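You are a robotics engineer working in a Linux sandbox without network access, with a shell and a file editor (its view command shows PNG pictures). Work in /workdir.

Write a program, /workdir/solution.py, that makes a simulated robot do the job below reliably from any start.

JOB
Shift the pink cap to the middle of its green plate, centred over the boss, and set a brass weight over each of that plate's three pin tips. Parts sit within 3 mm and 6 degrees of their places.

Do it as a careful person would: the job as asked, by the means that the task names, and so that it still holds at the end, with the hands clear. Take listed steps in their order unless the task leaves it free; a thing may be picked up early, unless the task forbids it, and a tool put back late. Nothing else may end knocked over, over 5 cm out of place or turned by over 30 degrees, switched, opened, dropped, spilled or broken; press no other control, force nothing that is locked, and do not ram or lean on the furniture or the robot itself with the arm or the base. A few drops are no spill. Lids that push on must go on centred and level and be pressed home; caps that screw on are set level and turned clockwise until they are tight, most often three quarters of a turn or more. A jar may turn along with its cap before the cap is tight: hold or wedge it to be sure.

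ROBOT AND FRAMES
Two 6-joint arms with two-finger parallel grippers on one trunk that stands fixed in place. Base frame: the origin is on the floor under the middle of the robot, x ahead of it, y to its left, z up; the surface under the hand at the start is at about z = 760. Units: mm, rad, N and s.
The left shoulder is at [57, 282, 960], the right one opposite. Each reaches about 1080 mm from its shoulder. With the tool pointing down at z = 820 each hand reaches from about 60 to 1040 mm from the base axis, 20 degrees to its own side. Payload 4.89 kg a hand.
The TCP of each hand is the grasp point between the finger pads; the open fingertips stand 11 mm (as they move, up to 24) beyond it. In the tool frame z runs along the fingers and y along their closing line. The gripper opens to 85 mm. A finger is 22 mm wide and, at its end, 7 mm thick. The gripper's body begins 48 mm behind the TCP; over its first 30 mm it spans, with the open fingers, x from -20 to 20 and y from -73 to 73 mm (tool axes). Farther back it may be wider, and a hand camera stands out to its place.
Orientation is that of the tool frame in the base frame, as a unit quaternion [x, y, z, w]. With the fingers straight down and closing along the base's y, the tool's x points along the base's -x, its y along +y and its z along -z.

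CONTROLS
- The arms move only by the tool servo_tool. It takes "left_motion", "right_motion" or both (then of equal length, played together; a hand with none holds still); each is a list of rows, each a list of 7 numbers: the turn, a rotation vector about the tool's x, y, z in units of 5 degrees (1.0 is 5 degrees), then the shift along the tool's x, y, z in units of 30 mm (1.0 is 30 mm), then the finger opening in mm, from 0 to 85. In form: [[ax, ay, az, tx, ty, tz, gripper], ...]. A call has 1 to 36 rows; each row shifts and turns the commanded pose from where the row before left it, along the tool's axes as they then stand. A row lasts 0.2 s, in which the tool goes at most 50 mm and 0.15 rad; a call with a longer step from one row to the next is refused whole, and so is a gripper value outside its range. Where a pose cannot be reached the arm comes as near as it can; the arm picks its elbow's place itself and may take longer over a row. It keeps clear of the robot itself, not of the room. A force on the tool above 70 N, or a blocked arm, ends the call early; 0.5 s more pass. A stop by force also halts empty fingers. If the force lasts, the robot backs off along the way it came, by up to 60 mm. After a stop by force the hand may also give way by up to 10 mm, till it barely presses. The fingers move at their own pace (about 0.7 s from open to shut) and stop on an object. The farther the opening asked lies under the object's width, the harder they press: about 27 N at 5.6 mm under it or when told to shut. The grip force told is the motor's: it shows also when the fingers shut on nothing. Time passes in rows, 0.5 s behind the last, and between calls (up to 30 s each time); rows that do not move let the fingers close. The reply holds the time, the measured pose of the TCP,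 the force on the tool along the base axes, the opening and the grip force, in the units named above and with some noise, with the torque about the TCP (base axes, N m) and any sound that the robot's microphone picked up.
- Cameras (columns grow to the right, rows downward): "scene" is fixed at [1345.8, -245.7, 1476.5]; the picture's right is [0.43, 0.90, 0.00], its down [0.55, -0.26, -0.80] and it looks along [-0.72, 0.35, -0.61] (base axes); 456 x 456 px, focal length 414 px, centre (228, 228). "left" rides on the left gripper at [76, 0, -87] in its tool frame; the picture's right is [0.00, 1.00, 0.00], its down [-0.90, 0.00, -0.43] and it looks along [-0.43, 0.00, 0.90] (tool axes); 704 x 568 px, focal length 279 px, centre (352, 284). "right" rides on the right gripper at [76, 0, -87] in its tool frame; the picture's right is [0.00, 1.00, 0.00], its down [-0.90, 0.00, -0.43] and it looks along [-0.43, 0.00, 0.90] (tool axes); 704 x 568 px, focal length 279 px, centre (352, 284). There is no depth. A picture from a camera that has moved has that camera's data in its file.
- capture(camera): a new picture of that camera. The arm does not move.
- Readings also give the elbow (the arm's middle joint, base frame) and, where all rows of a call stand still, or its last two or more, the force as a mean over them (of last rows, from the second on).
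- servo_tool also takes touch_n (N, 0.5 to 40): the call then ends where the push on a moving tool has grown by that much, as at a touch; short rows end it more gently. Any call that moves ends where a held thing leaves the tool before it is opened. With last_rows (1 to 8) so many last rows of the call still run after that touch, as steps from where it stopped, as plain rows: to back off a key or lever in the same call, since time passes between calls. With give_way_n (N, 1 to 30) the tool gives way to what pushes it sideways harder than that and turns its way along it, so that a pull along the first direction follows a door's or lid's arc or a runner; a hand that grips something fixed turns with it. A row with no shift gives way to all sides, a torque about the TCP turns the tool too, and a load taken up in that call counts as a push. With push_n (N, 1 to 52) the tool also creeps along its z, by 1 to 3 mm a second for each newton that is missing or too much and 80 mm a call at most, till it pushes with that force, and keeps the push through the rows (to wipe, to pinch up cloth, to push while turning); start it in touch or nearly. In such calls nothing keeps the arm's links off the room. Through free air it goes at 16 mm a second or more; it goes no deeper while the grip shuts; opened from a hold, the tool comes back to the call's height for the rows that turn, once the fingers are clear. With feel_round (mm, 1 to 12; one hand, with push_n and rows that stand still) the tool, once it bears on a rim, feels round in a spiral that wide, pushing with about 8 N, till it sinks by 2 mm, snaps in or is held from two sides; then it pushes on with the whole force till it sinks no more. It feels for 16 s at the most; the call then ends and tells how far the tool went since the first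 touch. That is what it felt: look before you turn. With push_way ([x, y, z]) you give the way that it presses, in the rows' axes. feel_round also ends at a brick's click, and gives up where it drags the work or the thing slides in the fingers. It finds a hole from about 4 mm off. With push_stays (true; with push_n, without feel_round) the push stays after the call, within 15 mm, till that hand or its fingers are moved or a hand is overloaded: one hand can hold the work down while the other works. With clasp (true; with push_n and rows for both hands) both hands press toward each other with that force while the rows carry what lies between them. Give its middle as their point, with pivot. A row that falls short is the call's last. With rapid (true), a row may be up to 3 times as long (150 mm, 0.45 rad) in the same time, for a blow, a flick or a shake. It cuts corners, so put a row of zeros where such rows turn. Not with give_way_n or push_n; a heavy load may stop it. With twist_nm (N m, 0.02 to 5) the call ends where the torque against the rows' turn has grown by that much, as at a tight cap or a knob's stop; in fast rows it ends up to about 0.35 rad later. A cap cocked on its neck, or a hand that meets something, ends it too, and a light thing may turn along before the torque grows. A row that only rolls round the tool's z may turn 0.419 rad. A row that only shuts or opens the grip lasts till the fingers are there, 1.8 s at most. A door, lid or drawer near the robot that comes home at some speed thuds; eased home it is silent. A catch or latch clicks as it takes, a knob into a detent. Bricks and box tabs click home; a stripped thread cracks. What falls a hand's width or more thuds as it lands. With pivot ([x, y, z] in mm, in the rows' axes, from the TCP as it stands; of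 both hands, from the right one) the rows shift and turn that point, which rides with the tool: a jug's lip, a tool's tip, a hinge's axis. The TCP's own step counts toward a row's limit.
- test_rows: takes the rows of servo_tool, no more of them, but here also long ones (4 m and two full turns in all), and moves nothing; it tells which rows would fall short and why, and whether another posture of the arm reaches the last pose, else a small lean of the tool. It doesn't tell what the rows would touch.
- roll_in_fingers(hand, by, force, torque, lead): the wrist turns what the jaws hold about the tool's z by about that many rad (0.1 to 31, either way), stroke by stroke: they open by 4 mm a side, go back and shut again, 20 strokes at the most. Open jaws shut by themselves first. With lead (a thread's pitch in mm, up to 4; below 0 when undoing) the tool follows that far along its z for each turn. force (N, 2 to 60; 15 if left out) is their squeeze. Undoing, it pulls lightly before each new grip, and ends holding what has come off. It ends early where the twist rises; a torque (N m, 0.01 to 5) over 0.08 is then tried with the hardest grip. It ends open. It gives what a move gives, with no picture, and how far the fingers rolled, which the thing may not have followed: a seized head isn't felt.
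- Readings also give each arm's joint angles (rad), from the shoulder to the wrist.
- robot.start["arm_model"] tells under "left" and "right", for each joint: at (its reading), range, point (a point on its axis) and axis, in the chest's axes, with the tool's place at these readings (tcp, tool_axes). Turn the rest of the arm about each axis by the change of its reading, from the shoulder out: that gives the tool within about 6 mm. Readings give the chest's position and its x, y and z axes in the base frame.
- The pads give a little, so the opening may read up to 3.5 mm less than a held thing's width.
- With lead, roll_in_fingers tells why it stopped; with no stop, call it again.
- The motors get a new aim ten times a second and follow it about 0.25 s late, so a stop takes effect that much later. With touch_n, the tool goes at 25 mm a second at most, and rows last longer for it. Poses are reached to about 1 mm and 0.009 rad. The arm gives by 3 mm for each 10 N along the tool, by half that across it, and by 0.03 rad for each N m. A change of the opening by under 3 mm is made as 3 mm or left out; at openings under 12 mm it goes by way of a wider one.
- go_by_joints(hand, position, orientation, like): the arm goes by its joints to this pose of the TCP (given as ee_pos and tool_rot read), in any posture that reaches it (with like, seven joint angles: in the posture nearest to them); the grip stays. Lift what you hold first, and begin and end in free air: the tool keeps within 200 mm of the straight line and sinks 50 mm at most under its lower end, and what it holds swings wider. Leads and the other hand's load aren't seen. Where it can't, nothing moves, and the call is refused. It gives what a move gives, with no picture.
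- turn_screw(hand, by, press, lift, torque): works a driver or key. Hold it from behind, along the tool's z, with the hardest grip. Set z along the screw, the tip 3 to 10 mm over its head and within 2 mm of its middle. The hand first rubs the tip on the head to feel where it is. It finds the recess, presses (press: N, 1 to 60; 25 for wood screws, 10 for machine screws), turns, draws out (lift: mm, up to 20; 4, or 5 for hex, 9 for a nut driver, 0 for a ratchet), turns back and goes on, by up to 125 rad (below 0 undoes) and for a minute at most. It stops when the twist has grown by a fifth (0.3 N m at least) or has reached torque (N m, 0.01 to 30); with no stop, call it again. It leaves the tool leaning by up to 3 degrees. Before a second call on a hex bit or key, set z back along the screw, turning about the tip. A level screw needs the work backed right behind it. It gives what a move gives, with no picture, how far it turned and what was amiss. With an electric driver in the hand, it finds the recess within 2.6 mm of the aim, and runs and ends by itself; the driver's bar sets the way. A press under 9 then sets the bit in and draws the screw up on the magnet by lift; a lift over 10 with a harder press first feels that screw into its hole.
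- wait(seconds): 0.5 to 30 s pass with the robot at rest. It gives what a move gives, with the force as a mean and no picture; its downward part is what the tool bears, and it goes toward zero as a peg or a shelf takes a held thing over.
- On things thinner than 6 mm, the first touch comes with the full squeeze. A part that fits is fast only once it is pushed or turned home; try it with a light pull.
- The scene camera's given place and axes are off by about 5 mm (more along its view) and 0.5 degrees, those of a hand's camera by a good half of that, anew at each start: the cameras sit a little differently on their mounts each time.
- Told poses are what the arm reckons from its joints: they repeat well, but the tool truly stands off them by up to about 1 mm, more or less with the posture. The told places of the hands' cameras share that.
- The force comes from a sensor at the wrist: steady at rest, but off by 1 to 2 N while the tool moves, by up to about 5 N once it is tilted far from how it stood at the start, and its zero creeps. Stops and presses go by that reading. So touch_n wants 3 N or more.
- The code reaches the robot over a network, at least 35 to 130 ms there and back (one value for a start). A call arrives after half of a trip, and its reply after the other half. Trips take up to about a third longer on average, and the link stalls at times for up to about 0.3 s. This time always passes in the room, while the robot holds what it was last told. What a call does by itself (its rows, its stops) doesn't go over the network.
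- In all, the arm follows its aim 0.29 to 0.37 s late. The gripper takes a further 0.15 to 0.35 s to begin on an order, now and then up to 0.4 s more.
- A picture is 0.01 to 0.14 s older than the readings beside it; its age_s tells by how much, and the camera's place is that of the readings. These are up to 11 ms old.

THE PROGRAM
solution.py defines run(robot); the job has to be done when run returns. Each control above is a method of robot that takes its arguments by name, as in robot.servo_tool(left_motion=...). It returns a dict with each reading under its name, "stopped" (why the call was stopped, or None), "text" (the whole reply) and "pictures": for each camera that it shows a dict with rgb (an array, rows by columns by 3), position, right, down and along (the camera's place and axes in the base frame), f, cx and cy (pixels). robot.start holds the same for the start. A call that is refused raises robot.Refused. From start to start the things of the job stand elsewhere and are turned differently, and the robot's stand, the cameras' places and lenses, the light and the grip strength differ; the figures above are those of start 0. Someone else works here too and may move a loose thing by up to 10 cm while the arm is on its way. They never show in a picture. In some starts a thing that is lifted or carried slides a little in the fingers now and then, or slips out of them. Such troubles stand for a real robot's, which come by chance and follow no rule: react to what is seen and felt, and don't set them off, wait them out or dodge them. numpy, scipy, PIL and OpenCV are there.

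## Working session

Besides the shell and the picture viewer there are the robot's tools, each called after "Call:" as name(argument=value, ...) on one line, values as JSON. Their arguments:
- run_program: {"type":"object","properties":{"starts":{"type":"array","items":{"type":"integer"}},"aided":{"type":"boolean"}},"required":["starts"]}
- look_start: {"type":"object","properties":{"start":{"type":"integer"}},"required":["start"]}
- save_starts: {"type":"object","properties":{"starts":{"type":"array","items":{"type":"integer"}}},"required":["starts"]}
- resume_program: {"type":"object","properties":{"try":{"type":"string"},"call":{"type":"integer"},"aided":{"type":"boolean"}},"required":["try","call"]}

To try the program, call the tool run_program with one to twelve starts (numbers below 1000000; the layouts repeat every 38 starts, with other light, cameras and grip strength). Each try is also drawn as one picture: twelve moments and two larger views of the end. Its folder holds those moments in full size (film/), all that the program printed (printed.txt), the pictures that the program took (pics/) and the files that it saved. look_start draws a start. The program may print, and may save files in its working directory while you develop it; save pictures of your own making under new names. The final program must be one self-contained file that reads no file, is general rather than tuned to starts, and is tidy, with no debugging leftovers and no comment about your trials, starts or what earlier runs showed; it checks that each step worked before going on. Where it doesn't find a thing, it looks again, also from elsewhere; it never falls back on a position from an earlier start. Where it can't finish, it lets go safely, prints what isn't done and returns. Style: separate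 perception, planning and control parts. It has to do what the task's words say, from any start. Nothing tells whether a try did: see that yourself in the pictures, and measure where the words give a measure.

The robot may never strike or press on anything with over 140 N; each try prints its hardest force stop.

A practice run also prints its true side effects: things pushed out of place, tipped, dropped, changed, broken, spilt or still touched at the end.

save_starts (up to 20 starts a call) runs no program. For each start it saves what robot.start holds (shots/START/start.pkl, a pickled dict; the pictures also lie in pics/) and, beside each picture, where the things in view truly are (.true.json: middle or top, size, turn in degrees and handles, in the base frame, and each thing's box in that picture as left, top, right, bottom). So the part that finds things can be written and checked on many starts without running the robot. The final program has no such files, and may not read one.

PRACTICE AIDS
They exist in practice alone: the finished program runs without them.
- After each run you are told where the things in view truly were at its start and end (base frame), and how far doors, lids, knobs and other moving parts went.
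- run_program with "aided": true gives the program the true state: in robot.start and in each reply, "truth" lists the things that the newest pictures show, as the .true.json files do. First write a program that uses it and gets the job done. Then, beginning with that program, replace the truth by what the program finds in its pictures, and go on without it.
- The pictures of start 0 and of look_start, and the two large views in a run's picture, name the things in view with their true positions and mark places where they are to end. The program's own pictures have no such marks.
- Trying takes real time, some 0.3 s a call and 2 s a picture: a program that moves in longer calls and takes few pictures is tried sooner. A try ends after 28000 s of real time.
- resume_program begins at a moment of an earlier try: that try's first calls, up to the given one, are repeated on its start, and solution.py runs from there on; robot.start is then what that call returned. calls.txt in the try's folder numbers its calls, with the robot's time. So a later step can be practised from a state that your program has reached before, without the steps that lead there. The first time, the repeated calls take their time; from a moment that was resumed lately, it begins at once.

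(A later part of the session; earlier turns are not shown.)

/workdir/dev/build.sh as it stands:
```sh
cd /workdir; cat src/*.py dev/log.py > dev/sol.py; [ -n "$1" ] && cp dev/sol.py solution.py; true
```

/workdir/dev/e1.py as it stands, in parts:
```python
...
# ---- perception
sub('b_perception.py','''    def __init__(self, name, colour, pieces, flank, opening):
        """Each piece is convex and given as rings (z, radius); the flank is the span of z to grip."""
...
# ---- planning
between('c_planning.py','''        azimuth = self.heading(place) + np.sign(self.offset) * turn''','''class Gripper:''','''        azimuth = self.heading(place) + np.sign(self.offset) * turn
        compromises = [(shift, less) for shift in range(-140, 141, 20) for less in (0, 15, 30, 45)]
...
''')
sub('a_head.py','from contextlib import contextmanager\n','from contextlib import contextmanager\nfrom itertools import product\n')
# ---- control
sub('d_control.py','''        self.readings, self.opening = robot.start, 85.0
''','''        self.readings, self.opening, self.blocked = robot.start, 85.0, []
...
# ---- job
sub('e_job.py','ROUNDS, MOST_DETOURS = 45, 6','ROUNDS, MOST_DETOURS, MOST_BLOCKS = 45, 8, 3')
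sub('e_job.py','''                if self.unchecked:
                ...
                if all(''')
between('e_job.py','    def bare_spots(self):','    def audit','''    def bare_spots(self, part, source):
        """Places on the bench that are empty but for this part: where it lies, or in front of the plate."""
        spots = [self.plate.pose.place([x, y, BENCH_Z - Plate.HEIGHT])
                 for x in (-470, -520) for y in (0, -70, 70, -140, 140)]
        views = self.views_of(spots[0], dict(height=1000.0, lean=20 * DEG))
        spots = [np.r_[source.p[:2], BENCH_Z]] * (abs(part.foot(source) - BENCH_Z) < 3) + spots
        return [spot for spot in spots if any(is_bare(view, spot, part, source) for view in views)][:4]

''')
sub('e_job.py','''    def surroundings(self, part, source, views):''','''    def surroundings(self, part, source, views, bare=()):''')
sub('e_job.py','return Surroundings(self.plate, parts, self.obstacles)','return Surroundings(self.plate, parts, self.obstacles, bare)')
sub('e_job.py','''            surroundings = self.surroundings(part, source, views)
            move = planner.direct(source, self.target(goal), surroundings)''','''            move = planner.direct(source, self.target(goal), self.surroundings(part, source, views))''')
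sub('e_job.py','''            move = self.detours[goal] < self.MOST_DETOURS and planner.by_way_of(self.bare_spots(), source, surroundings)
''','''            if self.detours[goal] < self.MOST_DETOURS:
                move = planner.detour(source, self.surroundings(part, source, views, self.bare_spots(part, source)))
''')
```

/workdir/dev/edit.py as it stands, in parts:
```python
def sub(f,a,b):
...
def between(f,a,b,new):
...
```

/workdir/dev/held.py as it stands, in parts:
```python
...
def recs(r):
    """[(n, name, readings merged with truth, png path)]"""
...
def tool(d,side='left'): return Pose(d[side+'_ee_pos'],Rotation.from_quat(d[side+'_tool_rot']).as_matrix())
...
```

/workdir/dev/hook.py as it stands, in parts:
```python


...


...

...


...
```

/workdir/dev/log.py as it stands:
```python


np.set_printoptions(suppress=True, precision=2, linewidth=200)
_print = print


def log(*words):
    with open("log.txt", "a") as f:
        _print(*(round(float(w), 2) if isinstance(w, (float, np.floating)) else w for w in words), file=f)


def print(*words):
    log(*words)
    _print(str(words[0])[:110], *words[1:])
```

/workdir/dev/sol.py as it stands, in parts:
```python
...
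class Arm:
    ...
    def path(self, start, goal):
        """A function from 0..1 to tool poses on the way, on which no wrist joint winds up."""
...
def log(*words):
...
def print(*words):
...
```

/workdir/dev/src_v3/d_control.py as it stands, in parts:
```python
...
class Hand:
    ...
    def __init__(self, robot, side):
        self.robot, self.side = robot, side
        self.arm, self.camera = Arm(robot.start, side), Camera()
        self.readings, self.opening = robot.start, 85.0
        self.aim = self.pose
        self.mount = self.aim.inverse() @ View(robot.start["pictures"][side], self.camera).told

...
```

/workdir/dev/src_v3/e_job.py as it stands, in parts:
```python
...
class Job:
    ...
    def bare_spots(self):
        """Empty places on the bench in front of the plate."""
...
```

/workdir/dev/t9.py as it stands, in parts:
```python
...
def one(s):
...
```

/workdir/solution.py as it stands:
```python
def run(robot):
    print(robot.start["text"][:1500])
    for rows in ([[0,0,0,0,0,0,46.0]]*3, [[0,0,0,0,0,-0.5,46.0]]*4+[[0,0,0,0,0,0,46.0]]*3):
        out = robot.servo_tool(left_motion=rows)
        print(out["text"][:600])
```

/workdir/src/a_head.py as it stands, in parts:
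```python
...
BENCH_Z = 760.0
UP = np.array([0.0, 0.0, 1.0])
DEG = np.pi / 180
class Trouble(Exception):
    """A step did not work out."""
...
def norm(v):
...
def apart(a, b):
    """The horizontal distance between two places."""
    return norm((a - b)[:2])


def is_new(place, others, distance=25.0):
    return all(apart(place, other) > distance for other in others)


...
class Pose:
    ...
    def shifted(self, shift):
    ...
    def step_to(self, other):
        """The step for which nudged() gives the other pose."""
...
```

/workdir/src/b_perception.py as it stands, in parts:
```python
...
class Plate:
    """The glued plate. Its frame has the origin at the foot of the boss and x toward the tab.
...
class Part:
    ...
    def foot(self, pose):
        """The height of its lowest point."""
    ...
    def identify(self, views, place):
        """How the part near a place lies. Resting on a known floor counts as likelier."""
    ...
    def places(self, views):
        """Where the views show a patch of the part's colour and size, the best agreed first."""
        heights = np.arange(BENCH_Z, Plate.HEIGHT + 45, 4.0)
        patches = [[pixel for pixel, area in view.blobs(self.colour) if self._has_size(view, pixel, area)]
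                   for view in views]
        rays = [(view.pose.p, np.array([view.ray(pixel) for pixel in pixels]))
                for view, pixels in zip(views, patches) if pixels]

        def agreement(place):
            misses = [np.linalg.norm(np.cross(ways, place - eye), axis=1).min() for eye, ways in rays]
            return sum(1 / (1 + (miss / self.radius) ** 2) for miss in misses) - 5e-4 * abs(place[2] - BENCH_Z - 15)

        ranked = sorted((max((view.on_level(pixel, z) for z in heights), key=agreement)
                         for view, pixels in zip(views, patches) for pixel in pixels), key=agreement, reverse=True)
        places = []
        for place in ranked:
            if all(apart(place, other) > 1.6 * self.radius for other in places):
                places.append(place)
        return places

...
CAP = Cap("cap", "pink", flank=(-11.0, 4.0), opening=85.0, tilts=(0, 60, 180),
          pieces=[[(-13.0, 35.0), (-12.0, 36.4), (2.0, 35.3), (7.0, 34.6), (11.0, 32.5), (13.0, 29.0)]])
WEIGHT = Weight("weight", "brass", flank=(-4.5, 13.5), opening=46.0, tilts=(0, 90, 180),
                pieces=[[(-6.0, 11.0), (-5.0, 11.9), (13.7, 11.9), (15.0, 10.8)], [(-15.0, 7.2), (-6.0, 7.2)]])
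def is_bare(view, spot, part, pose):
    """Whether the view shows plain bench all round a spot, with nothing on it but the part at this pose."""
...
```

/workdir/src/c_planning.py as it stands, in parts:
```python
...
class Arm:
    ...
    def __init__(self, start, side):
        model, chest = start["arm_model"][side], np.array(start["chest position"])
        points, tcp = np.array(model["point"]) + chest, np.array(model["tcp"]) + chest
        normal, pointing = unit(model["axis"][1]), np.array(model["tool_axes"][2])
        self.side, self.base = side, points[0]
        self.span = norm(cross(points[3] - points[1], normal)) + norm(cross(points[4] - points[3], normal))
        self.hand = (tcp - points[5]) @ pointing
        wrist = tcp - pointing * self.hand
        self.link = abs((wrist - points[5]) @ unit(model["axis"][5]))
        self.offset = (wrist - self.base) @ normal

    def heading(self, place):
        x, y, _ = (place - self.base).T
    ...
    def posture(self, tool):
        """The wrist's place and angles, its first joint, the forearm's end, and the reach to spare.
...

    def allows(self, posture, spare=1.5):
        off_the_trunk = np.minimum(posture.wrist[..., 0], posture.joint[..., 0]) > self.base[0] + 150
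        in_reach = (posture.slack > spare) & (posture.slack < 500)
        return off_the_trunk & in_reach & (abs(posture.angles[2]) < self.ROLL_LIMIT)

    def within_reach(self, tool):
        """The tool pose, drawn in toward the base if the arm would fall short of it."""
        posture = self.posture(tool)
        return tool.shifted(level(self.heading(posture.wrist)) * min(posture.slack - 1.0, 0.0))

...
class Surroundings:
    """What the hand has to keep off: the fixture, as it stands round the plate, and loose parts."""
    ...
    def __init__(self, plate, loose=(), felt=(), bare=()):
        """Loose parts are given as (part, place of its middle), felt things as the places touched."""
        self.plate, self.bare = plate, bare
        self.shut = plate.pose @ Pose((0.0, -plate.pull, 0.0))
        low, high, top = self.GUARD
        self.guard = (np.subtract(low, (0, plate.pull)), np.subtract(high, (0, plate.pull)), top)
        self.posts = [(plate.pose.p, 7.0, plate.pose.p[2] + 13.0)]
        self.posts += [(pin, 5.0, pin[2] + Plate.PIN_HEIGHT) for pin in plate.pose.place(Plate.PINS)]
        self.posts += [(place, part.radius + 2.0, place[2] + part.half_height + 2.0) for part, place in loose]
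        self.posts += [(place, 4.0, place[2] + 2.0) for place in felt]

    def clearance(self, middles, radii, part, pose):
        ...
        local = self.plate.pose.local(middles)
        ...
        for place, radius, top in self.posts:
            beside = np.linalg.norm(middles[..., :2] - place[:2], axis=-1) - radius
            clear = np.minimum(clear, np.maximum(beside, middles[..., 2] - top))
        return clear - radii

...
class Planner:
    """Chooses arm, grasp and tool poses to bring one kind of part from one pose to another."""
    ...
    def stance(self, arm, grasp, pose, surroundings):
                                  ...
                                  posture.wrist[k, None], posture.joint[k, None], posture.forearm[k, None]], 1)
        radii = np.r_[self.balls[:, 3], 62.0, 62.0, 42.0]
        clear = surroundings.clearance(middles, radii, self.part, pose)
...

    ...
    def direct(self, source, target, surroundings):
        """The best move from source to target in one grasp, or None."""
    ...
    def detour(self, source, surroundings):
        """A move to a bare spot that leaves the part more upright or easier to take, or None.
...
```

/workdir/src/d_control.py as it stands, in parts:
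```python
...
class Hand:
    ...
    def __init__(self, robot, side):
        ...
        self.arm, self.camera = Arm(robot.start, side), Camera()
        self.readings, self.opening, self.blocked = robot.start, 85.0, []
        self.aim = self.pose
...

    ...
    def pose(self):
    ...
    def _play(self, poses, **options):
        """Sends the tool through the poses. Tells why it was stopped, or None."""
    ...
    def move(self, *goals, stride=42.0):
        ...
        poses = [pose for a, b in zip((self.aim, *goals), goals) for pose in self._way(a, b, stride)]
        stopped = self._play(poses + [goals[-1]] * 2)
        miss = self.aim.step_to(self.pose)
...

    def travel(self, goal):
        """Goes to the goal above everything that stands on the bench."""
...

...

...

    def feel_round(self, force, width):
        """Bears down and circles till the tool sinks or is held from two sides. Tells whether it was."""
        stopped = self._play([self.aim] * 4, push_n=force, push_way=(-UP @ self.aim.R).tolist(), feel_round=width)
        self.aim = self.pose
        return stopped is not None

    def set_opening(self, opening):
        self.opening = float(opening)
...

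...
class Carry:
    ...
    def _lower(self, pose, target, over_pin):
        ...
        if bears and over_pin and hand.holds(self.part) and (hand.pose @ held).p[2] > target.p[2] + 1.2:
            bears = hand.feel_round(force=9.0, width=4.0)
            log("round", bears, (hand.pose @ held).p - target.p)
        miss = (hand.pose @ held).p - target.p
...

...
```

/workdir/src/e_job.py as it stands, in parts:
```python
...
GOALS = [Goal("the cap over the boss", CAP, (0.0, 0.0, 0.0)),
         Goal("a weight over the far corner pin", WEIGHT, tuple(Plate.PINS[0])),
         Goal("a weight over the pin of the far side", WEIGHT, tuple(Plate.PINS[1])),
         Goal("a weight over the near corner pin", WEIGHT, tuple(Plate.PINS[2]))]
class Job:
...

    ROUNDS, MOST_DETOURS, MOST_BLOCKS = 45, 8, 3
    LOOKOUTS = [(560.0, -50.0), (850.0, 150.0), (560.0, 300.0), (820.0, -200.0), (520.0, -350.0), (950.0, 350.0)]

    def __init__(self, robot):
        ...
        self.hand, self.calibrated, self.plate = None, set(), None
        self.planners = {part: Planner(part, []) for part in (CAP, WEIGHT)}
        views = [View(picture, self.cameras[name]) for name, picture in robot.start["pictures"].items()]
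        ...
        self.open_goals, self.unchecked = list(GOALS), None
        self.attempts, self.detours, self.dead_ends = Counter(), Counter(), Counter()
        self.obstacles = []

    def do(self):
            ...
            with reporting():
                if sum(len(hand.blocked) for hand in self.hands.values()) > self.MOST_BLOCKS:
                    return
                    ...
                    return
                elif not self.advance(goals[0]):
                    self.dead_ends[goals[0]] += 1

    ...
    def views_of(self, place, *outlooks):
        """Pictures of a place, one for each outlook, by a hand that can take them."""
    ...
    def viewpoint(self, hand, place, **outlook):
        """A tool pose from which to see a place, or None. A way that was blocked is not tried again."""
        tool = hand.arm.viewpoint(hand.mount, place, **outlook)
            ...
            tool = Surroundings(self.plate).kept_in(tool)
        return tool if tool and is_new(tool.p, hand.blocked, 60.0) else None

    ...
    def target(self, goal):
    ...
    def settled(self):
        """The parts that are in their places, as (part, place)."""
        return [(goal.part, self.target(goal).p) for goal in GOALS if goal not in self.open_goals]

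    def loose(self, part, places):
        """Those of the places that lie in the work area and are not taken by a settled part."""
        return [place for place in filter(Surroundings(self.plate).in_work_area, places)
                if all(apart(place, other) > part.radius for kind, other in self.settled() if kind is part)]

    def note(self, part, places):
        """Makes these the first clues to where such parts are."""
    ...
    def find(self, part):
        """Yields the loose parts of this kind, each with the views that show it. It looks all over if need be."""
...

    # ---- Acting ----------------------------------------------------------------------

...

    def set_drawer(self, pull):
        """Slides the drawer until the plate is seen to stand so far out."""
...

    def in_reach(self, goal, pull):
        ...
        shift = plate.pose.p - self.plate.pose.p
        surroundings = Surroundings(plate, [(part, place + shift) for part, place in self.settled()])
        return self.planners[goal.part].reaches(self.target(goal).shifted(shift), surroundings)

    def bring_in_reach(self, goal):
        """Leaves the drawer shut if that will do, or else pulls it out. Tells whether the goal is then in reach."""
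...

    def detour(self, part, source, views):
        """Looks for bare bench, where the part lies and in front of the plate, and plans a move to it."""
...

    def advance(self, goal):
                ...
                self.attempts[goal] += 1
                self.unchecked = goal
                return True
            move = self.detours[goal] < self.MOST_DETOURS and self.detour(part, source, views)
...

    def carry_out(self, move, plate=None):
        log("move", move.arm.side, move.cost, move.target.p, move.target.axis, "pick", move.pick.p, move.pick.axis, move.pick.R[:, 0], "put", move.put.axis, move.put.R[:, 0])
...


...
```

```bash
cd /workdir/dev; cat > t26.py <<'EOF'
from held import *
for d in sorted(glob.glob('/workdir/runs/*')):
    r=os.path.basename(d)
    if not os.path.exists(d+'/rec.pkl'): continue
    try: R=recs(r)
    except Exception as e: print(r,'err',e); continue
    carries=0; prevhold=False; ev=[]
    for k,(i,n,x,png) in enumerate(R):
        for h in ('left','right'):
            if x.get('stopped') and 'held thing' in x['stopped'] and (k==0 or R[k-1][2].get('stopped')!=x['stopped'] or n=='servo_tool') and n=='servo_tool' and h in x['stopped']:
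                P=tool(R[k-1][2],h).p; ev.append((i,h[0],'from',P.round(0),'at',tool(x,h).p.round(0),R[k-1][2][h+'_opening'],R[k-1][2][h+'_finger_force']))
        hold=any(x[h+'_finger_force']>8 and x[h+'_opening']>18 for h in ('left','right'))
        carries+= hold and not prevhold; prevhold=hold
    if ev:
        print(r,'carries',carries)
        for e in ev: print('    ',*e)
    else: print(r,carries,end='; ')
EOF
python t26.py
```

```text
009_start0 6; 009_start1 4; 009_start2 carries 8
     49 l from [983. 174. 855.] at [984. 172. 852.] 71.7 19.3
     107 l from [627. -94. 793.] at [627. -94. 823.] 23.7 19.6
     121 l from [626. -93. 822.] at [656. -83. 892.] 23.7 20.1
009_start5 3; 009_start6 carries 6
     43 l from [ 558. -181.  795.] at [ 558. -182.  825.] 23.7 42.5
     55 l from [ 557. -180.  796.] at [ 557. -180.  825.] 23.7 41.9
009_start7 4; 010_start0 carries 3
     95 l from [500. -81. 824.] at [647.  -7. 891.] 23.9 26.1
011_start10 5; 011_start13 carries 6
     102 l from [ 633. -262.  824.] at [837.  -5. 893.] 24.1 23.4
011_start14 4; 011_start2 carries 9
     47 l from [627. -93. 823.] at [663. -81. 893.] 23.7 19.4
     59 l from [628. -92. 793.] at [628. -92. 823.] 23.7 19.6
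     71 l from [628. -93. 792.] at [629. -93. 822.] 23.7 20.3
     105 l from [ 656. -195.  824.] at [ 679. -178.  892.] 23.7 19.1
     117 l from [ 657. -194.  795.] at [ 656. -195.  824.] 23.7 19.5
011_start23 4; 011_start8 4; 014_start4 0; 015_start118 3; 015_start138 4; 016_start156 4; 016_start157 4; 016_start158 4; 016_start161 4; 016_start163 4; 016_start164 carries 6
     22 l from [795. 122. 855.] at [867. 168. 892.] 72.5 24.4
     55 l from [392. -22. 826.] at [479.  -7. 893.] 23.9 30.5
016_start167 1; 016_start168 4; 016_start169 4; 016_start170 4; 017_start15 0; 017_start36 0; 018_start15 carries 2
     24 l from [750. 116. 813.] at [702.  92. 892.] 72.8 31.3
018_start36 7; 019_start0 carries 10
     137 l from [510. 163. 792.] at [510. 163. 822.] 23.9 26.3
019_start1 9; 019_start3 carries 11
     41 l from [565. -10. 796.] at [565. -10. 826.] 23.6 31.2
     201 l from [827. 110. 817.] at [461. 282. 880.] 23.6 31.0
019_start5 carries 8
     72 l from [ 626. -233.  824.] at [ 645. -222.  893.] 23.8 33.3
     85 l from [ 620. -184.  821.] at [858. -58. 892.] 23.8 33.2
     114 l from [1008.   26.  848.] at [773. -88. 893.] 23.8 35.5
     183 l from [ 454. -256.  795.] at [ 454. -256.  826.] 23.8 29.9
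019_start7 7; 019_start9 carries 7
     44 l from [ 545. -104.  825.] at [655. -65. 893.] 23.5 22.4
     109 l from [430. -67. 796.] at [430. -67. 826.] 23.5 22.8
     121 l from [438. -62. 796.] at [437. -62. 826.] 23.5 21.8
```

View /workdir/start0/pics/000_left.png

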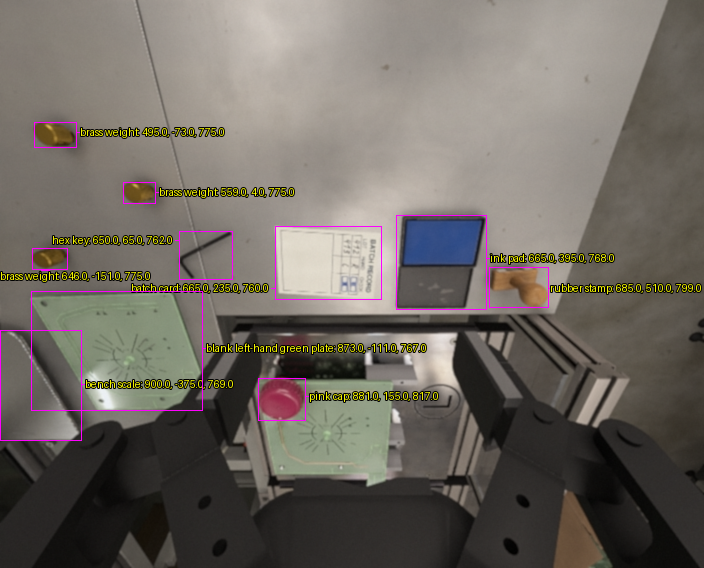

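```bash
cd /workdir; ls runs/019_start7/pics | head -50 | tr '\n' ' '; cat dev/pics.py; grep -n "DROP" runs/019_start*/log.txt | cut -c1-260
```

```text
000_left.json 000_left.png 000_right.json 000_right.png 000_scene.json 000_scene.png 004_left.json 004_left.png 006_left.json 006_left.png 009_left.json 009_left.png 011_left.json 011_left.png 014_left.json 014_left.png 017_left.json 017_left.png 019_left.json 019_left.png 022_left.json 022_left.png 026_left.json 026_left.png 031_scene.json 031_scene.png 036_left.json 036_left.png 038_left.json 038_left.png 041_left.json 041_left.png 044_left.json 044_left.png 048_left.json 048_left.png 056_left.json 056_left.png 058_left.json 058_left.png 061_left.json 061_left.png 063_left.json 063_left.png 066_left.json 066_left.png 069_left.json 069_left.png 074_scene.json 074_scene.png import sys,glob,cv2,numpy as np
# pics.py [crop] run:id ...
crop=sys.argv[1]=='crop'; ims=[]
for a in sys.argv[1+crop:]:
    r,ids=a.split(':')
    for n in ids.split(','):
        im=cv2.imread(glob.glob(f'/workdir/runs/{r}/pics/{int(n):03d}_*.png')[0])
        if crop: im=cv2.resize(im[250:450,252:452],(400,400),interpolation=cv2.INTER_CUBIC)
        else:
            b=np.zeros((568,704,3),'u1'); b[:im.shape[0],:im.shape[1]]=im; im=b
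        cv2.putText(im,a.split('_')[1].split(':')[0]+' '+n,(5,20),0,.6,(0,255,255),2); ims.append(im)
n=4 if crop else 2
while len(ims)%n: ims.append(ims[0]*0)
cv2.imwrite('/tmp/a.png',np.vstack([np.hstack(ims[i:i+n]) for i in range(0,len(ims),n)]))
runs/019_start0/log.txt:5:DROP at [984.25 222.83 846.24] [('p', [968.0, 217.0, 815.0], 0), ('b', [495.0, -73.0, 775.0], 0), ('b', [646.0, -151.0, 775.0], 0), ('b', [559.0, 4.0, 775.0], 0)]
runs/019_start0/log.txt:23:DROP at [1051.59  237.4   892.  ] [('p', [978.0, 239.0, 815.0], 0), ('b', [1019.0, 157.0, 817.0], 180), ('b', [1079.0, 131.0, 817.0], 0), ('b', [559.0, 4.0, 775.0], 0)]
runs/019_start1/log.txt:21:DROP at [963.9  175.57 892.  ] [('p', [881.0, 272.0, 815.0], 0), ('b', [451.0, -89.0, 772.0], 90), ('b', [497.0, 29.0, 775.0], 0), ('b', [887.0, 137.0, 769.0], 0)]
runs/019_start1/log.txt:37:DROP at [554.3   73.49 892.  ] [('p', [881.0, 272.0, 815.0], 0), ('b', [413.0, -1.0, 772.0], 90), ('b', [978.0, 181.0, 817.0], 0), ('b', [887.0, 137.0, 769.0], 0)]
runs/019_start1/log.txt:52:DROP at [802.14 161.43 892.  ] [('p', [881.0, 272.0, 815.0], 0), ('b', [978.0, 298.0, 817.0], 0), ('b', [978.0, 181.0, 817.0], 0), ('b', [800.0, 109.0, 768.0], 150)]
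runs/019_start3/log.txt:15:DROP at [734.69  60.91 892.  ] [('p', [931.0, 273.0, 815.0], 0), ('b', [568.0, -80.0, 775.0], 0), ('b', [585.0, 9.0, 775.0], 180), ('b', [559.0, -127.0, 775.0], 0)]
runs/019_start3/log.txt:52:DROP at [815.76 182.88 892.  ] [('p', [931.0, 273.0, 815.0], 0), ('b', [1028.0, 298.0, 817.0], 0), ('b', [1029.0, 181.0, 817.0], 0), ('b', [823.0, 111.0, 765.0], 90)]
runs/019_start5/log.txt:5:DROP at [935.58 120.59 844.9 ] [('p', [934.0, 123.0, 815.0], 0), ('b', [570.0, -230.0, 775.0], 0), ('b', [453.0, -263.0, 775.0], 0), ('b', [527.0, -278.0, 775.0], 0)]
runs/019_start5/log.txt:16:DROP at [ 700.79 -185.32  892.  ] [('p', [931.0, 124.0, 815.0], 0), ('b', [570.0, -230.0, 775.0], 0), ('b', [453.0, -263.0, 775.0], 0), ('b', [618.0, -237.0, 775.0], 0)]
runs/019_start7/log.txt:5:DROP at [870.28  99.4  892.  ] [('p', [859.0, 73.0, 816.0], 2), ('b', [487.0, -134.0, 775.0], 0), ('b', [665.0, -57.0, 775.0], 0), ('b', [448.0, -241.0, 775.0], 0)]
runs/019_start7/log.txt:16:DROP at [697.53 -42.3  892.  ] [('p', [881.0, 123.0, 815.0], 0), ('b', [487.0, -134.0, 775.0], 0), ('b', [666.0, -56.0, 775.0], 0), ('b', [448.0, -241.0, 775.0], 0)]
runs/019_start7/log.txt:28:DROP at [686.32 -18.01 892.  ] [('p', [881.0, 123.0, 815.0], 0), ('b', [570.0, -89.0, 775.0], 0), ('b', [978.0, 30.0, 817.0], 0), ('b', [448.0, -241.0, 775.0], 0)]
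runs/019_start7/log.txt:41:DROP at [708.11 -16.73 892.  ] [('p', [881.0, 123.0, 815.0], 0), ('b', [978.0, 148.0, 817.0], 0), ('b', [978.0, 30.0, 817.0], 0), ('b', [-647.0, -381.0, 14.0], 76)]
runs/019_start9/log.txt:23:DROP at [977.76 197.67 859.38] [('p', [882.0, 174.0, 815.0], 0), ('b', [937.0, 189.0, 814.0], 90), ('b', [978.0, 80.0, 817.0], 0), ('b', [430.0, -72.0, 775.0], 0)]
```

```bash
cd /workdir/dev; cp -r ../src src_v4; cat > /tmp/e.py <<'EOF'
from edit import *
# geometry for stacks
sub('a_head.py','''    """The horizontal distance between two places."""
    return norm((a - b)[:2])''','''    """The horizontal distance between places."""
    return np.linalg.norm((a - b)[..., :2], axis=-1)''')
sub('a_head.py','''    return all(apart(place, other) > distance for other in others)''','''    return np.all([apart(place, other) > distance for other in others], axis=0)''')
sub('b_perception.py','opening=46.0','opening=38.0')
sub('b_perception.py','''            if all(apart(place, other) > 1.6 * self.radius for other in places):''','''            if is_new(place, places, 1.6 * self.radius):''')
# arm
sub('c_planning.py','''        self.offset = (wrist - self.base) @ normal
''','''        self.offset = (wrist - self.base) @ normal
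        self.barred = []  # places that the wrist was sent to in vain
''')
between('c_planning.py','    def allows(self','    def within_reach','''    def allows(self, posture, spare=1.5):
        """Whether the posture is in reach and keeps off the trunk, the other shoulder and the bench."""
        fine = (posture.slack > spare) & (posture.slack < 500) & (abs(posture.angles[2]) < self.ROLL_LIMIT)
        for place in posture.wrist, posture.joint:
            fine &= (place[..., 0] > self.base[0] + 150) & (apart(place, self.base * [1, -1, 1]) > 330)
        return fine & (posture.joint[..., 2] > BENCH_Z + 105) & is_new(posture.wrist, self.barred, 60.0)

''')
sub('c_planning.py','62.0, 62.0, 42.0]','62.0, 62.0, 65.0]')
sub('c_planning.py','''        """Loose parts are given as (part, place of its middle), felt things as the places touched."""''','''        """Loose parts are given as (part, pose), felt things as the places touched."""''')
sub('c_planning.py','''        self.posts += [(place, part.radius + 2.0, place[2] + part.half_height + 2.0) for part, place in loose]
''','''        for part, pose in loose:
            points = pose.place(part.points)
            self.posts.append((pose.p, apart(points, pose.p).max() + 2.0, points[:, 2].max() + 2.0))
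''')
sub('c_planning.py','''            beside = np.linalg.norm(middles[..., :2] - place[:2], axis=-1) - radius
            clear = np.minimum(clear, np.maximum(beside, middles[..., 2] - top))''','''            clear = np.minimum(clear, np.maximum(apart(middles, place) - radius, middles[..., 2] - top))''')
# control
sub('d_control.py','''        self.readings, self.opening, self.blocked = robot.start, 85.0, []''','''        self.readings, self.opening = robot.start, 85.0''')
between('d_control.py','        stopped = self._play(poses + [goals[-1]] * 2)','    def travel','''        stopped = self._play(poses + poses[-1:] * 2)
        miss = self.aim.step_to(self.pose)
        miss = max(norm(miss[:3]), 100 * norm(miss[3:]))
        if miss > 6.0:
            back = poses[:-5:-1]
            self._play(back + back[-1:] * 2)
            stopped = f"the {self.side} hand did not get where it was sent"
        if miss > 2.0:
            self.aim = self.pose
        if stopped:
            if "held thing" not in stopped:
                self.arm.barred.append(self.arm.posture(goals[-1]).wrist)
            raise Trouble(stopped)

''')
between('d_control.py','    def feel_round','    def set_opening','''    def feel_round(self, force, width):
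        """Bears down and circles till the tool sinks or is held from two sides."""
        self._play([self.aim] * 4, push_n=force, push_way=(-UP @ self.aim.R).tolist(), feel_round=width)
        self.aim = self.pose

''')
sub('d_control.py','''            bears = hand.feel_round(force=9.0, width=4.0)
            log("round", bears, (hand.pose @ held).p - target.p)''','''            hand.feel_round(force=9.0, width=4.0)
            log("round", (hand.pose @ held).p - target.p, hand.readings["stopped"])''')
# job
sub('e_job.py','sum(len(hand.blocked) for hand','sum(len(hand.arm.barred) for hand')
sub('e_job.py','''        """A tool pose from which to see a place, or None. A way that was blocked is not tried again."""''','''        """A tool pose over the work area from which to see a place, or None."""''')
sub('e_job.py','''        return tool if tool and is_new(tool.p, hand.blocked, 60.0) else None''','''        return tool if tool and hand.arm.allows(hand.arm.posture(tool)) else None''')
sub('e_job.py','''        """The parts that are in their places, as (part, place)."""
        return [(goal.part, self.target(goal).p) for goal in GOALS if goal not in self.open_goals]''','''        """The parts that are in their places, as (part, pose)."""
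        return [(goal.part, self.target(goal)) for goal in GOALS if goal not in self.open_goals]''')
sub('e_job.py','''        return [place for place in filter(Surroundings(self.plate).in_work_area, places)
                if all(apart(place, other) > part.radius for kind, other in self.settled() if kind is part)]''','''        taken = [pose.p for kind, pose in self.settled() if kind is part]
        return [place for place in filter(Surroundings(self.plate).in_work_area, places)
                if is_new(place, taken, part.radius)]''')
between('e_job.py','    # ---- Acting','    def set_drawer','''    def neighbours(self, part, source, views):
        """The parts other than the one at the source, settled or shown by the views, the nearest first."""
        others = [(kind, pose) for kind, pose in self.settled() if apart(pose.p, source.p) > 5]
        for kind in CAP, WEIGHT:
            count = sum(goal.part is kind for goal in self.open_goals)
            for place in self.loose(kind, kind.places(views))[:2 * count]:
                if apart(place, source.p) > part.radius + kind.radius - 4:
                    sighting = kind.identify(views, place)
                    log("neighbour", kind.name, place, apart(place, source.p), sighting.pose.p, sighting.score)
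                    if sighting.score > 0.55 and apart(sighting.pose.p, source.p) > part.radius:
                        others.append((kind, sighting.pose))
        return sorted(others, key=lambda other: apart(other[1].p, source.p))

    # ---- Acting ----------------------------------------------------------------------

''')
sub('e_job.py','[(part, place + shift) for part, place in self.settled()]','[(part, pose.shifted(shift)) for part, pose in self.settled()]')
between('e_job.py','    def detour(self, part','    def carry_out','''    def bare_spots(self, part, source):
        """Looks for bare bench, where the part lies and in front of the plate."""
        spots = [self.plate.pose.place([x, y, BENCH_Z - Plate.HEIGHT])
                 for x in (-470, -520) for y in (0, -70, 70, -140, 140)]
        views = self.views_of(spots[0], dict(height=1000.0, lean=20 * DEG))
        if abs(part.foot(source) - BENCH_Z) < 3:
            spots.insert(0, np.r_[source.p[:2], BENCH_Z])
        return [spot for spot in spots if any(is_bare(view, spot, part, source) for view in views)][:4]

    def set_aside(self, part, source, others):
        """Moves a part to a bare spot, more upright if it can. Tells whether there was such a move."""
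        if self.detours >= self.MOST_DETOURS:
            return False
        surroundings = Surroundings(self.plate, others, self.obstacles, self.bare_spots(part, source))
        move = self.planners[part].detour(source, surroundings)
        if move:
            self.open_goals += [goal for goal in GOALS if goal not in self.open_goals
                                and apart(self.target(goal).p, source.p) < 5]
            self.carry_out(move)
            self.detours += 1
            self.note(part, [move.target.p])
        return bool(move)

    def make_room(self, part, source, others):
        """Moves a neighbour that may stand in the fingers' way. Tells whether there was such a move."""
        return any(self.set_aside(*other, [(part, source)] + [rest for rest in others if rest is not other])
                   for other in others if apart(other[1].p, source.p) < part.radius + other[0].radius + 45)

    def advance(self, goal):
        """One move to the goal, or one that makes it easier. Tells whether there was one."""
        part, stuck = goal.part, []
        self.arms.sort(key=lambda arm: arm is not self.hand.arm)
        if not self.bring_in_reach(goal):
            print(f"No hand reaches far enough to set {goal.name}.")
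            return False
        for source, views in self.find(part):
            others = self.neighbours(part, source, views)
            surroundings = Surroundings(self.plate, others, self.obstacles)
            move = self.planners[part].direct(source, self.target(goal), surroundings)
            if move:
                self.carry_out(move, self.plate)
                self.open_goals.remove(goal)
                self.attempts[goal] += 1
                self.unchecked = goal
                return True
            if self.set_aside(part, source, others):
                return True
            stuck.append((source, others))
        if any(self.make_room(part, source, others) for source, others in stuck):
            return True
        print(f"There is no {part.name} that can be taken.")
        self.obstacles = []
        return False

''')
sub('e_job.py','''        self.planners = {part: Planner(part, []) for part in (CAP, WEIGHT)}''','''        self.arms = [hand.arm for hand in self.hands.values()]
        self.planners = {part: Planner(part, self.arms) for part in (CAP, WEIGHT)}''')
sub('e_job.py','''        self.attempts, self.detours, self.dead_ends = Counter(), Counter(), Counter()''','''        self.attempts, self.dead_ends, self.detours = Counter(), Counter(), 0''')
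sub('e_job.py','sum(len(hand.arm.barred) for hand in self.hands.values())','sum(len(arm.barred) for arm in self.arms)')
sub('e_job.py','''                elif not self.advance(goals[0]):
                    self.dead_ends[goals[0]] += 1''','''                elif not self.advance(goals[0]):
                    self.dead_ends[goals[0]] += 1''')
sub('e_job.py','''                self.unchecked = goal
                return True''','''                self.dead_ends.clear()
                self.unchecked = goal
                return True''')
sub('e_job.py','45, 8, 3','60, 14, 3')
EOF
PYTHONPATH=. python /tmp/e.py && sh build.sh; cat t9.py util.py
```

```text
from util import *
import sys
P={p:Planner(p,[]) for p in (CAP,WEIGHT)}
def d(T): return (round(np.degrees(np.arctan2(T.R[1,0],T.R[0,0]))),round(np.degrees(np.arcsin(T.R[2,0]))))
def one(s):
    st=start(s); arms=[Arm(st,h) for h in ('left','right')]; pl=Plate(Pose(np.array([981.5,224.5,802])+off(s)))
    ws=[np.array(t['centre']) for t in truth(s) if t['name']=='brass weight']; cap=[t for t in truth(s) if t['name']=='pink cap'][0]
    done=[]; out=f'{s} '
    for g,src in zip(GOALS,[Pose.along(cap['centre'],UP if cap['tilt']<90 else -UP)]+[Pose(w) for w in ws]):
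        p=P[g.part]; p.arms=arms; tg=pl.pose@Pose(g.place+UP*g.part.half_height)
        L=done+[(WEIGHT,w) for w in ws if apart(w,src.p)>1]
        if not p.reaches(tg,Surroundings(pl,L)): out+='| DRAWER '; continue
        for k in range(4):
            t=time.time(); m=p.direct(src,tg,Surroundings(pl,L)) or p.detour(src,Surroundings(pl,L,(),[pl.pose.place([-470,y,-42]) for y in (0,-70,70)]))
            if not m: out+='| none '; break
            out+=f"| {g.part.name[0]}{m.arm.side[0]} {m.cost:.1f} t{np.degrees(angle(m.target.axis,UP)):.0f} {d(m.pick)}{d(m.put)} s{m.arm.posture(m.put).slack:.0f} "
            if m.target is tg: break
            src=m.target if m.target.axis[2]<.3 else g.part.resting(m.target.p,UP,BENCH_Z)
        done.append((g.part,tg.p))
    return out.replace(', ',',')
if __name__=='__main__':
    from multiprocessing import Pool
    for o in Pool(os.cpu_count()).imap(one,list(map(int,sys.argv[1:])) or range(38)): print(o)
import pickle,json,glob,os,cv2,numpy as np,time
from sol import *
import builtins; print=builtins.print
np.set_printoptions(suppress=True,precision=2,linewidth=200)
def truth(s):
    seen={}
    for c in ('scene','left','right'):
        for t in json.load(open(f'/workdir/shots/{s}/pics/000_{c}.true.json'))['things']:
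            seen[(t['name'],tuple(t['centre']))]=t
    return list(seen.values())
def off(s): return np.array([t for t in truth(s%38) if t['name']=='hex key'][0]['centre'])-[650,65,762]
def start(s): return pickle.load(open(f'/workdir/shots/{s}/start.pkl','rb'))
def mkview(p,cam=None):
    v=View(p,cam or Camera()); v.rgb=p['rgb']; return v
def load(path,cam=None):
    p=json.load(open(path.replace('.png','.json'))); p['rgb']=cv2.imread(path)[...,::-1]
    return mkview({k:(np.array(x) if isinstance(x,list) else x) for k,x in p.items()},cam)
def draw(v,part,pose,size=300,pad=1.5):
    pts,n=part.outline(v,pose); at=v.project(pose.place(pts)); g=part.edges(v,at,n,3); f=np.isfinite(g); px=at+n*g[:,None]; c=at.mean(0); r=max(abs(at-c).max()*pad,12); k=size/2/r
    M=np.array([[k,0,size/2-c[0]*k],[0,k,size/2-c[1]*k]]); im=cv2.warpAffine(v.rgb[...,::-1].copy(),M,(size,size),flags=cv2.INTER_CUBIC)
    for q in at: cv2.circle(im,tuple(map(int,(q-c)*k+size/2)),1,(0,255,0),-1)
    for q in px[f]: cv2.circle(im,tuple(map(int,(q-c)*k+size/2)),1,(255,100,0),-1)
    return im
def sheet(ims,n,path='/tmp/a.png'):
    ims=list(ims)
    while len(ims)%n: ims.append(ims[0]*0)
    cv2.imwrite(path,np.vstack([np.hstack(ims[i:i+n]) for i in range(0,len(ims),n)]))
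```

```bash
cd /workdir/dev; sed -i 's/L=done+\[(WEIGHT,w) for/L=done+[(WEIGHT,Pose(w)) for/; s/done.append((g.part,tg.p))/done.append((g.part,tg))/' t9.py; nproc; time python t9.py | cut -c1-260
```

```text
2
0 | cl 5.3 t0 (-40,15)(-32,15) s35 | wl 2.9 t0 (-52,50)(-28,50) s27 | wl 1.9 t0 (-88,40)(-16,40) s36 | wl 0.8 t0 (-60,0)(-40,0) s62 
1 | cl 3.7 t0 (-60,0)(-32,0) s86 | wl 1.4 t0 (-64,15)(-36,15) s31 | wl 1.4 t0 (-56,15)(-28,15) s56 | wl 0.8 t0 (-60,0)(-40,0) s173 
2 | cl 5.3 t0 (-40,15)(-28,15) s25 | wl 4.6 t0 (-64,50)(-28,50) s13 | wl 2.3 t0 (-72,40)(-20,40) s26 | wl 0.8 t0 (-68,0)(-44,0) s44 
3 | cl 3.7 t0 (-44,0)(-32,0) s36 | wl 1.7 t0 (-64,25)(-20,25) s26 | wl 1.4 t0 (-60,20)(-28,20) s25 | wl 0.8 t0 (-68,0)(-40,0) s125 
4 | cl 6.7 t0 (-20,35)(-24,35) s33 | DRAWER | DRAWER | wl 1.4 t0 (-60,15)(-44,15) s41 
5 | cl 4.9 t0 (-40,10)(-40,10) s36 | wl 1.8 t0 (-72,40)(-28,40) s25 | wl 1.7 t0 (-64,30)(-20,30) s35 | wl 0.8 t0 (-80,0)(-48,0) s68 
6 | cl 3.7 t0 (-48,0)(-44,0) s29 | wl 1.7 t0 (-80,35)(-48,35) s30 | wl 1.4 t0 (-76,20)(-40,20) s27 | wl 0.8 t0 (-80,0)(-52,0) s87 
7 | cl 3.7 t0 (-48,0)(-40,0) s47 | wl 1.6 t0 (-68,25)(-32,25) s25 | wl 1.4 t0 (-48,20)(-40,20) s40 | wl 0.8 t0 (-80,0)(-52,0) s112 
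8 | cl 6.7 t0 (-48,25)(-32,25) s32 | wr 10.1 t0 (76,55)(32,55) s2 | wl 6.2 t0 (-80,45)(-24,45) s12 | wl 1.4 t0 (-72,15)(-48,15) s63 
9 | cl 3.7 t0 (-40,0)(-40,0) s62 | wl 1.5 t0 (-72,20)(-24,20) s25 | wl 1.4 t0 (-68,15)(-36,15) s34 | wl 0.8 t0 (-64,0)(-48,0) s135 
10 | cl 1.2 t180 (-32,5)(-32,5) s479 | cl 4.6 t60 (-60,-50)(120,70) s200 | cl 5.0 t0 (-32,10)(-20,10) s25 | wl 2.0 t0 (-52,45)(-32,45) s27 | wl 2.0 t0 (-60,35)(-24,35) s25 | wl 0.8 t0 (-56,0)(-40,0) s77 
11 | cl 3.7 t0 (-44,0)(-40,0) s63 | wl 1.5 t0 (-72,20)(-28,20) s25 | wl 1.4 t0 (-68,15)(-36,15) s36 | wl 0.8 t0 (-76,0)(-48,0) s135 
12 | cl 3.7 t0 (-68,0)(-40,0) s63 | wl 1.4 t0 (-72,20)(-32,20) s26 | wl 1.4 t0 (-68,15)(-36,15) s37 | wl 0.8 t0 (-80,0)(-48,0) s135 
13 | cl 1.2 t180 (-92,-15)(-56,-15) s324 | cl 4.6 t60 (-76,-50)(120,70) s104 | cl 5.7 t0 (-48,20)(-40,20) s26 | wl 7.4 t0 (-76,55)(-32,55) s3 | wl 3.9 t0 (-72,40)(-20,40) s15 | wl 0.9 t0 (-72,0)(-48,0) s25 
14 | cl 4.8 t0 (-124,5)(-36,5) s32 | wl 1.7 t0 (-76,35)(-36,35) s25 | wl 1.7 t0 (-76,25)(-32,25) s25 | wl 0.8 t0 (-52,0)(-44,0) s89 
15 | cl 1.1 t180 (-44,15)(-48,15) s455 | cl 4.6 t60 (-76,-50)(120,70) s104 | cl 5.7 t0 (-48,20)(-40,20) s26 | wl 7.4 t0 (-84,55)(-32,55) s3 | wl 3.6 t0 (-80,40)(-20,40) s15 | wl 0.9 t0 (-72,0)(-48,0) s25 
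16 | cl 5.3 t0 (-36,10)(-24,10) s25 | wl 2.3 t0 (-144,45)(-32,45) s27 | wl 2.0 t0 (-72,35)(-24,35) s26 | wl 0.8 t0 (-56,0)(-40,0) s77 
17 | cl 3.7 t0 (-40,0)(-36,0) s75 | wl 1.4 t0 (-60,20)(-40,20) s36 | wl 1.4 t0 (-68,15)(-32,15) s45 | wl 0.8 t0 (-68,0)(-44,0) s155 
18 | cl 3.7 t0 (-36,0)(-36,0) s27 | wl 1.7 t0 (-68,30)(-32,30) s27 | wl 1.7 t0 (-68,25)(-32,25) s33 | wl 0.8 t0 (-60,0)(-44,0) s109 
19 | cl 1.6 t180 (-88,0)(-56,0) s471 | cl 4.6 t60 (-84,-50)(120,70) s176 | cl 3.7 t0 (-56,0)(-40,0) s47 | wl 1.6 t0 (-60,25)(-32,25) s25 | wl 1.4 t0 (-76,15)(-32,15) s26 | wl 0.8 t0 (-80,0)(-52,0) s112 
20 | cl 3.7 t0 (-36,0)(-32,0) s36 | wl 1.6 t0 (-64,25)(-20,25) s26 | wl 1.4 t0 (-64,20)(-28,20) s25 | wl 0.8 t0 (-48,0)(-40,0) s125 
21 | cl 3.7 t0 (-48,0)(-40,0) s47 | wl 1.6 t0 (-68,25)(-32,25) s25 | wl 1.4 t0 (-84,20)(-40,20) s40 | wl 0.8 t0 (-72,0)(-52,0) s112 
22 | cl 5.3 t0 (-44,10)(-40,10) s36 | wl 2.2 t0 (-80,40)(-28,40) s25 | wl 1.9 t0 (-72,30)(-20,30) s35 | wl 0.8 t0 (-68,0)(-48,0) s68 
23 | cl 4.3 t0 (-32,0)(-32,0) s86 | wl 1.4 t0 (-64,15)(-36,15) s31 | wl 1.4 t0 (-64,15)(-28,15) s54 | wl 0.8 t0 (-60,0)(-40,0) s173 
24 | cl 6.7 t0 (-32,25)(-20,25) s25 | DRAWER | wl 6.0 t0 (-56,50)(-16,50) s5 | wl 1.1 t0 (-60,5)(-40,5) s32 
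25 | cl 3.7 t0 (-36,0)(-36,0) s76 | wl 1.4 t0 (-72,20)(-40,20) s36 | wl 1.4 t0 (-68,15)(-32,15) s47 | wl 0.8 t0 (-64,0)(-44,0) s155 
26 | cl 1.3 t180 (-32,20)(-92,20) s495 | cl 4.6 t60 (-88,-50)(120,70) s137 | cl 3.7 t0 (-60,0)(-44,0) s29 | wl 1.7 t0 (-72,35)(-48,35) s30 | wl 1.4 t0 (-72,20)(-40,20) s26 | wl 1.0 t0 (-80,5)(-52,5) s105 
27 | cl 3.7 t0 (-48,0)(-44,0) s29 | wl 2.0 t0 (-76,35)(-48,35) s30 | wl 1.4 t0 (-72,20)(-40,20) s27 | wl 0.8 t0 (-76,0)(-52,0) s87 
28 | cl 3.7 t0 (-36,0)(-32,0) s86 | wl 1.4 t0 (-44,15)(-36,15) s31 | wl 1.4 t0 (-68,10)(-32,10) s28 | wl 0.8 t0 (-56,0)(-40,0) s173 
29 | cl 3.7 t0 (-32,0)(-32,0) s36 | wl 1.7 t0 (-68,25)(-20,25) s26 | wl 1.4 t0 (-56,20)(-24,20) s25 | wl 0.8 t0 (-48,0)(-40,0) s125 
30 | cl 3.7 t0 (-52,0)(-44,0) s29 | wl 1.7 t0 (-76,35)(-48,35) s29 | wl 1.4 t0 (-72,20)(-40,20) s26 | wl 0.8 t0 (-84,0)(-52,0) s87 
31 | cl 3.7 t0 (-36,0)(-32,0) s86 | wl 1.4 t0 (-64,15)(-36,15) s31 | wl 1.4 t0 (-68,15)(-28,15) s54 | wl 0.8 t0 (-64,0)(-40,0) s173 
32 | cl 3.7 t0 (-40,0)(-32,0) s86 | wl 1.4 t0 (-68,15)(-36,15) s31 | wl 1.4 t0 (-64,10)(-32,10) s28 | wl 0.8 t0 (-68,0)(-40,0) s173 
33 | cl 1.3 t180 (-28,-5)(-48,-5) s479 | cl 4.6 t60 (-76,-50)(120,70) s213 | cl 3.9 t0 (-48,0)(-40,0) s59 | wl 1.4 t0 (-72,20)(-32,20) s26 | wl 1.4 t0 (-76,15)(-36,15) s34 | wl 0.8 t0 (-68,0)(-48,0) s135 
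34 | cl 1.2 t180 (-36,5)(-32,5) s479 | cl 4.6 t60 (-60,-50)(120,70) s200 | cl 4.9 t0 (-32,10)(-24,10) s25 | wl 2.0 t0 (-52,45)(-32,45) s27 | wl 2.0 t0 (-64,35)(-24,35) s26 | wl 0.8 t0 (-64,0)(-40,0) s77 
35 | cl 5.6 t0 (-40,5)(-36,5) s31 | wl 2.0 t0 (-68,35)(-36,35) s26 | wl 1.6 t0 (-84,25)(-32,25) s25 | wl 0.8 t0 (-76,0)(-44,0) s90 
36 | cl 1.2 t180 (-72,-15)(-48,-15) s461 | cl 4.6 t60 (-72,-50)(120,70) s249 | cl 4.9 t0 (-44,-10)(-36,-10) s37 | wl 1.4 t0 (-68,20)(-40,20) s36 | wl 1.4 t0 (-68,15)(-32,15) s45 | wl 0.8 t0 (-64,0)(-44,0) s155 
37 | cl 1.2 t180 (-92,-15)(-52,-15) s434 | cl 4.6 t60 (-76,-50)(120,70) s213 | cl 3.9 t0 (-48,0)(-40,0) s59 | wl 1.5 t0 (-64,20)(-28,20) s25 | wl 1.4 t0 (-72,15)(-36,15) s35 | wl 0.8 t0 (-72,0)(-48,0) s135 
real	3m30.809s
user	5m52.203s
sys	0m0.662s
```

```bash
cd /workdir; sh dev/build.sh; cat dev/sol.py dev/x5.py dev/hook.py > solution.py
```

```text
(no output)
```

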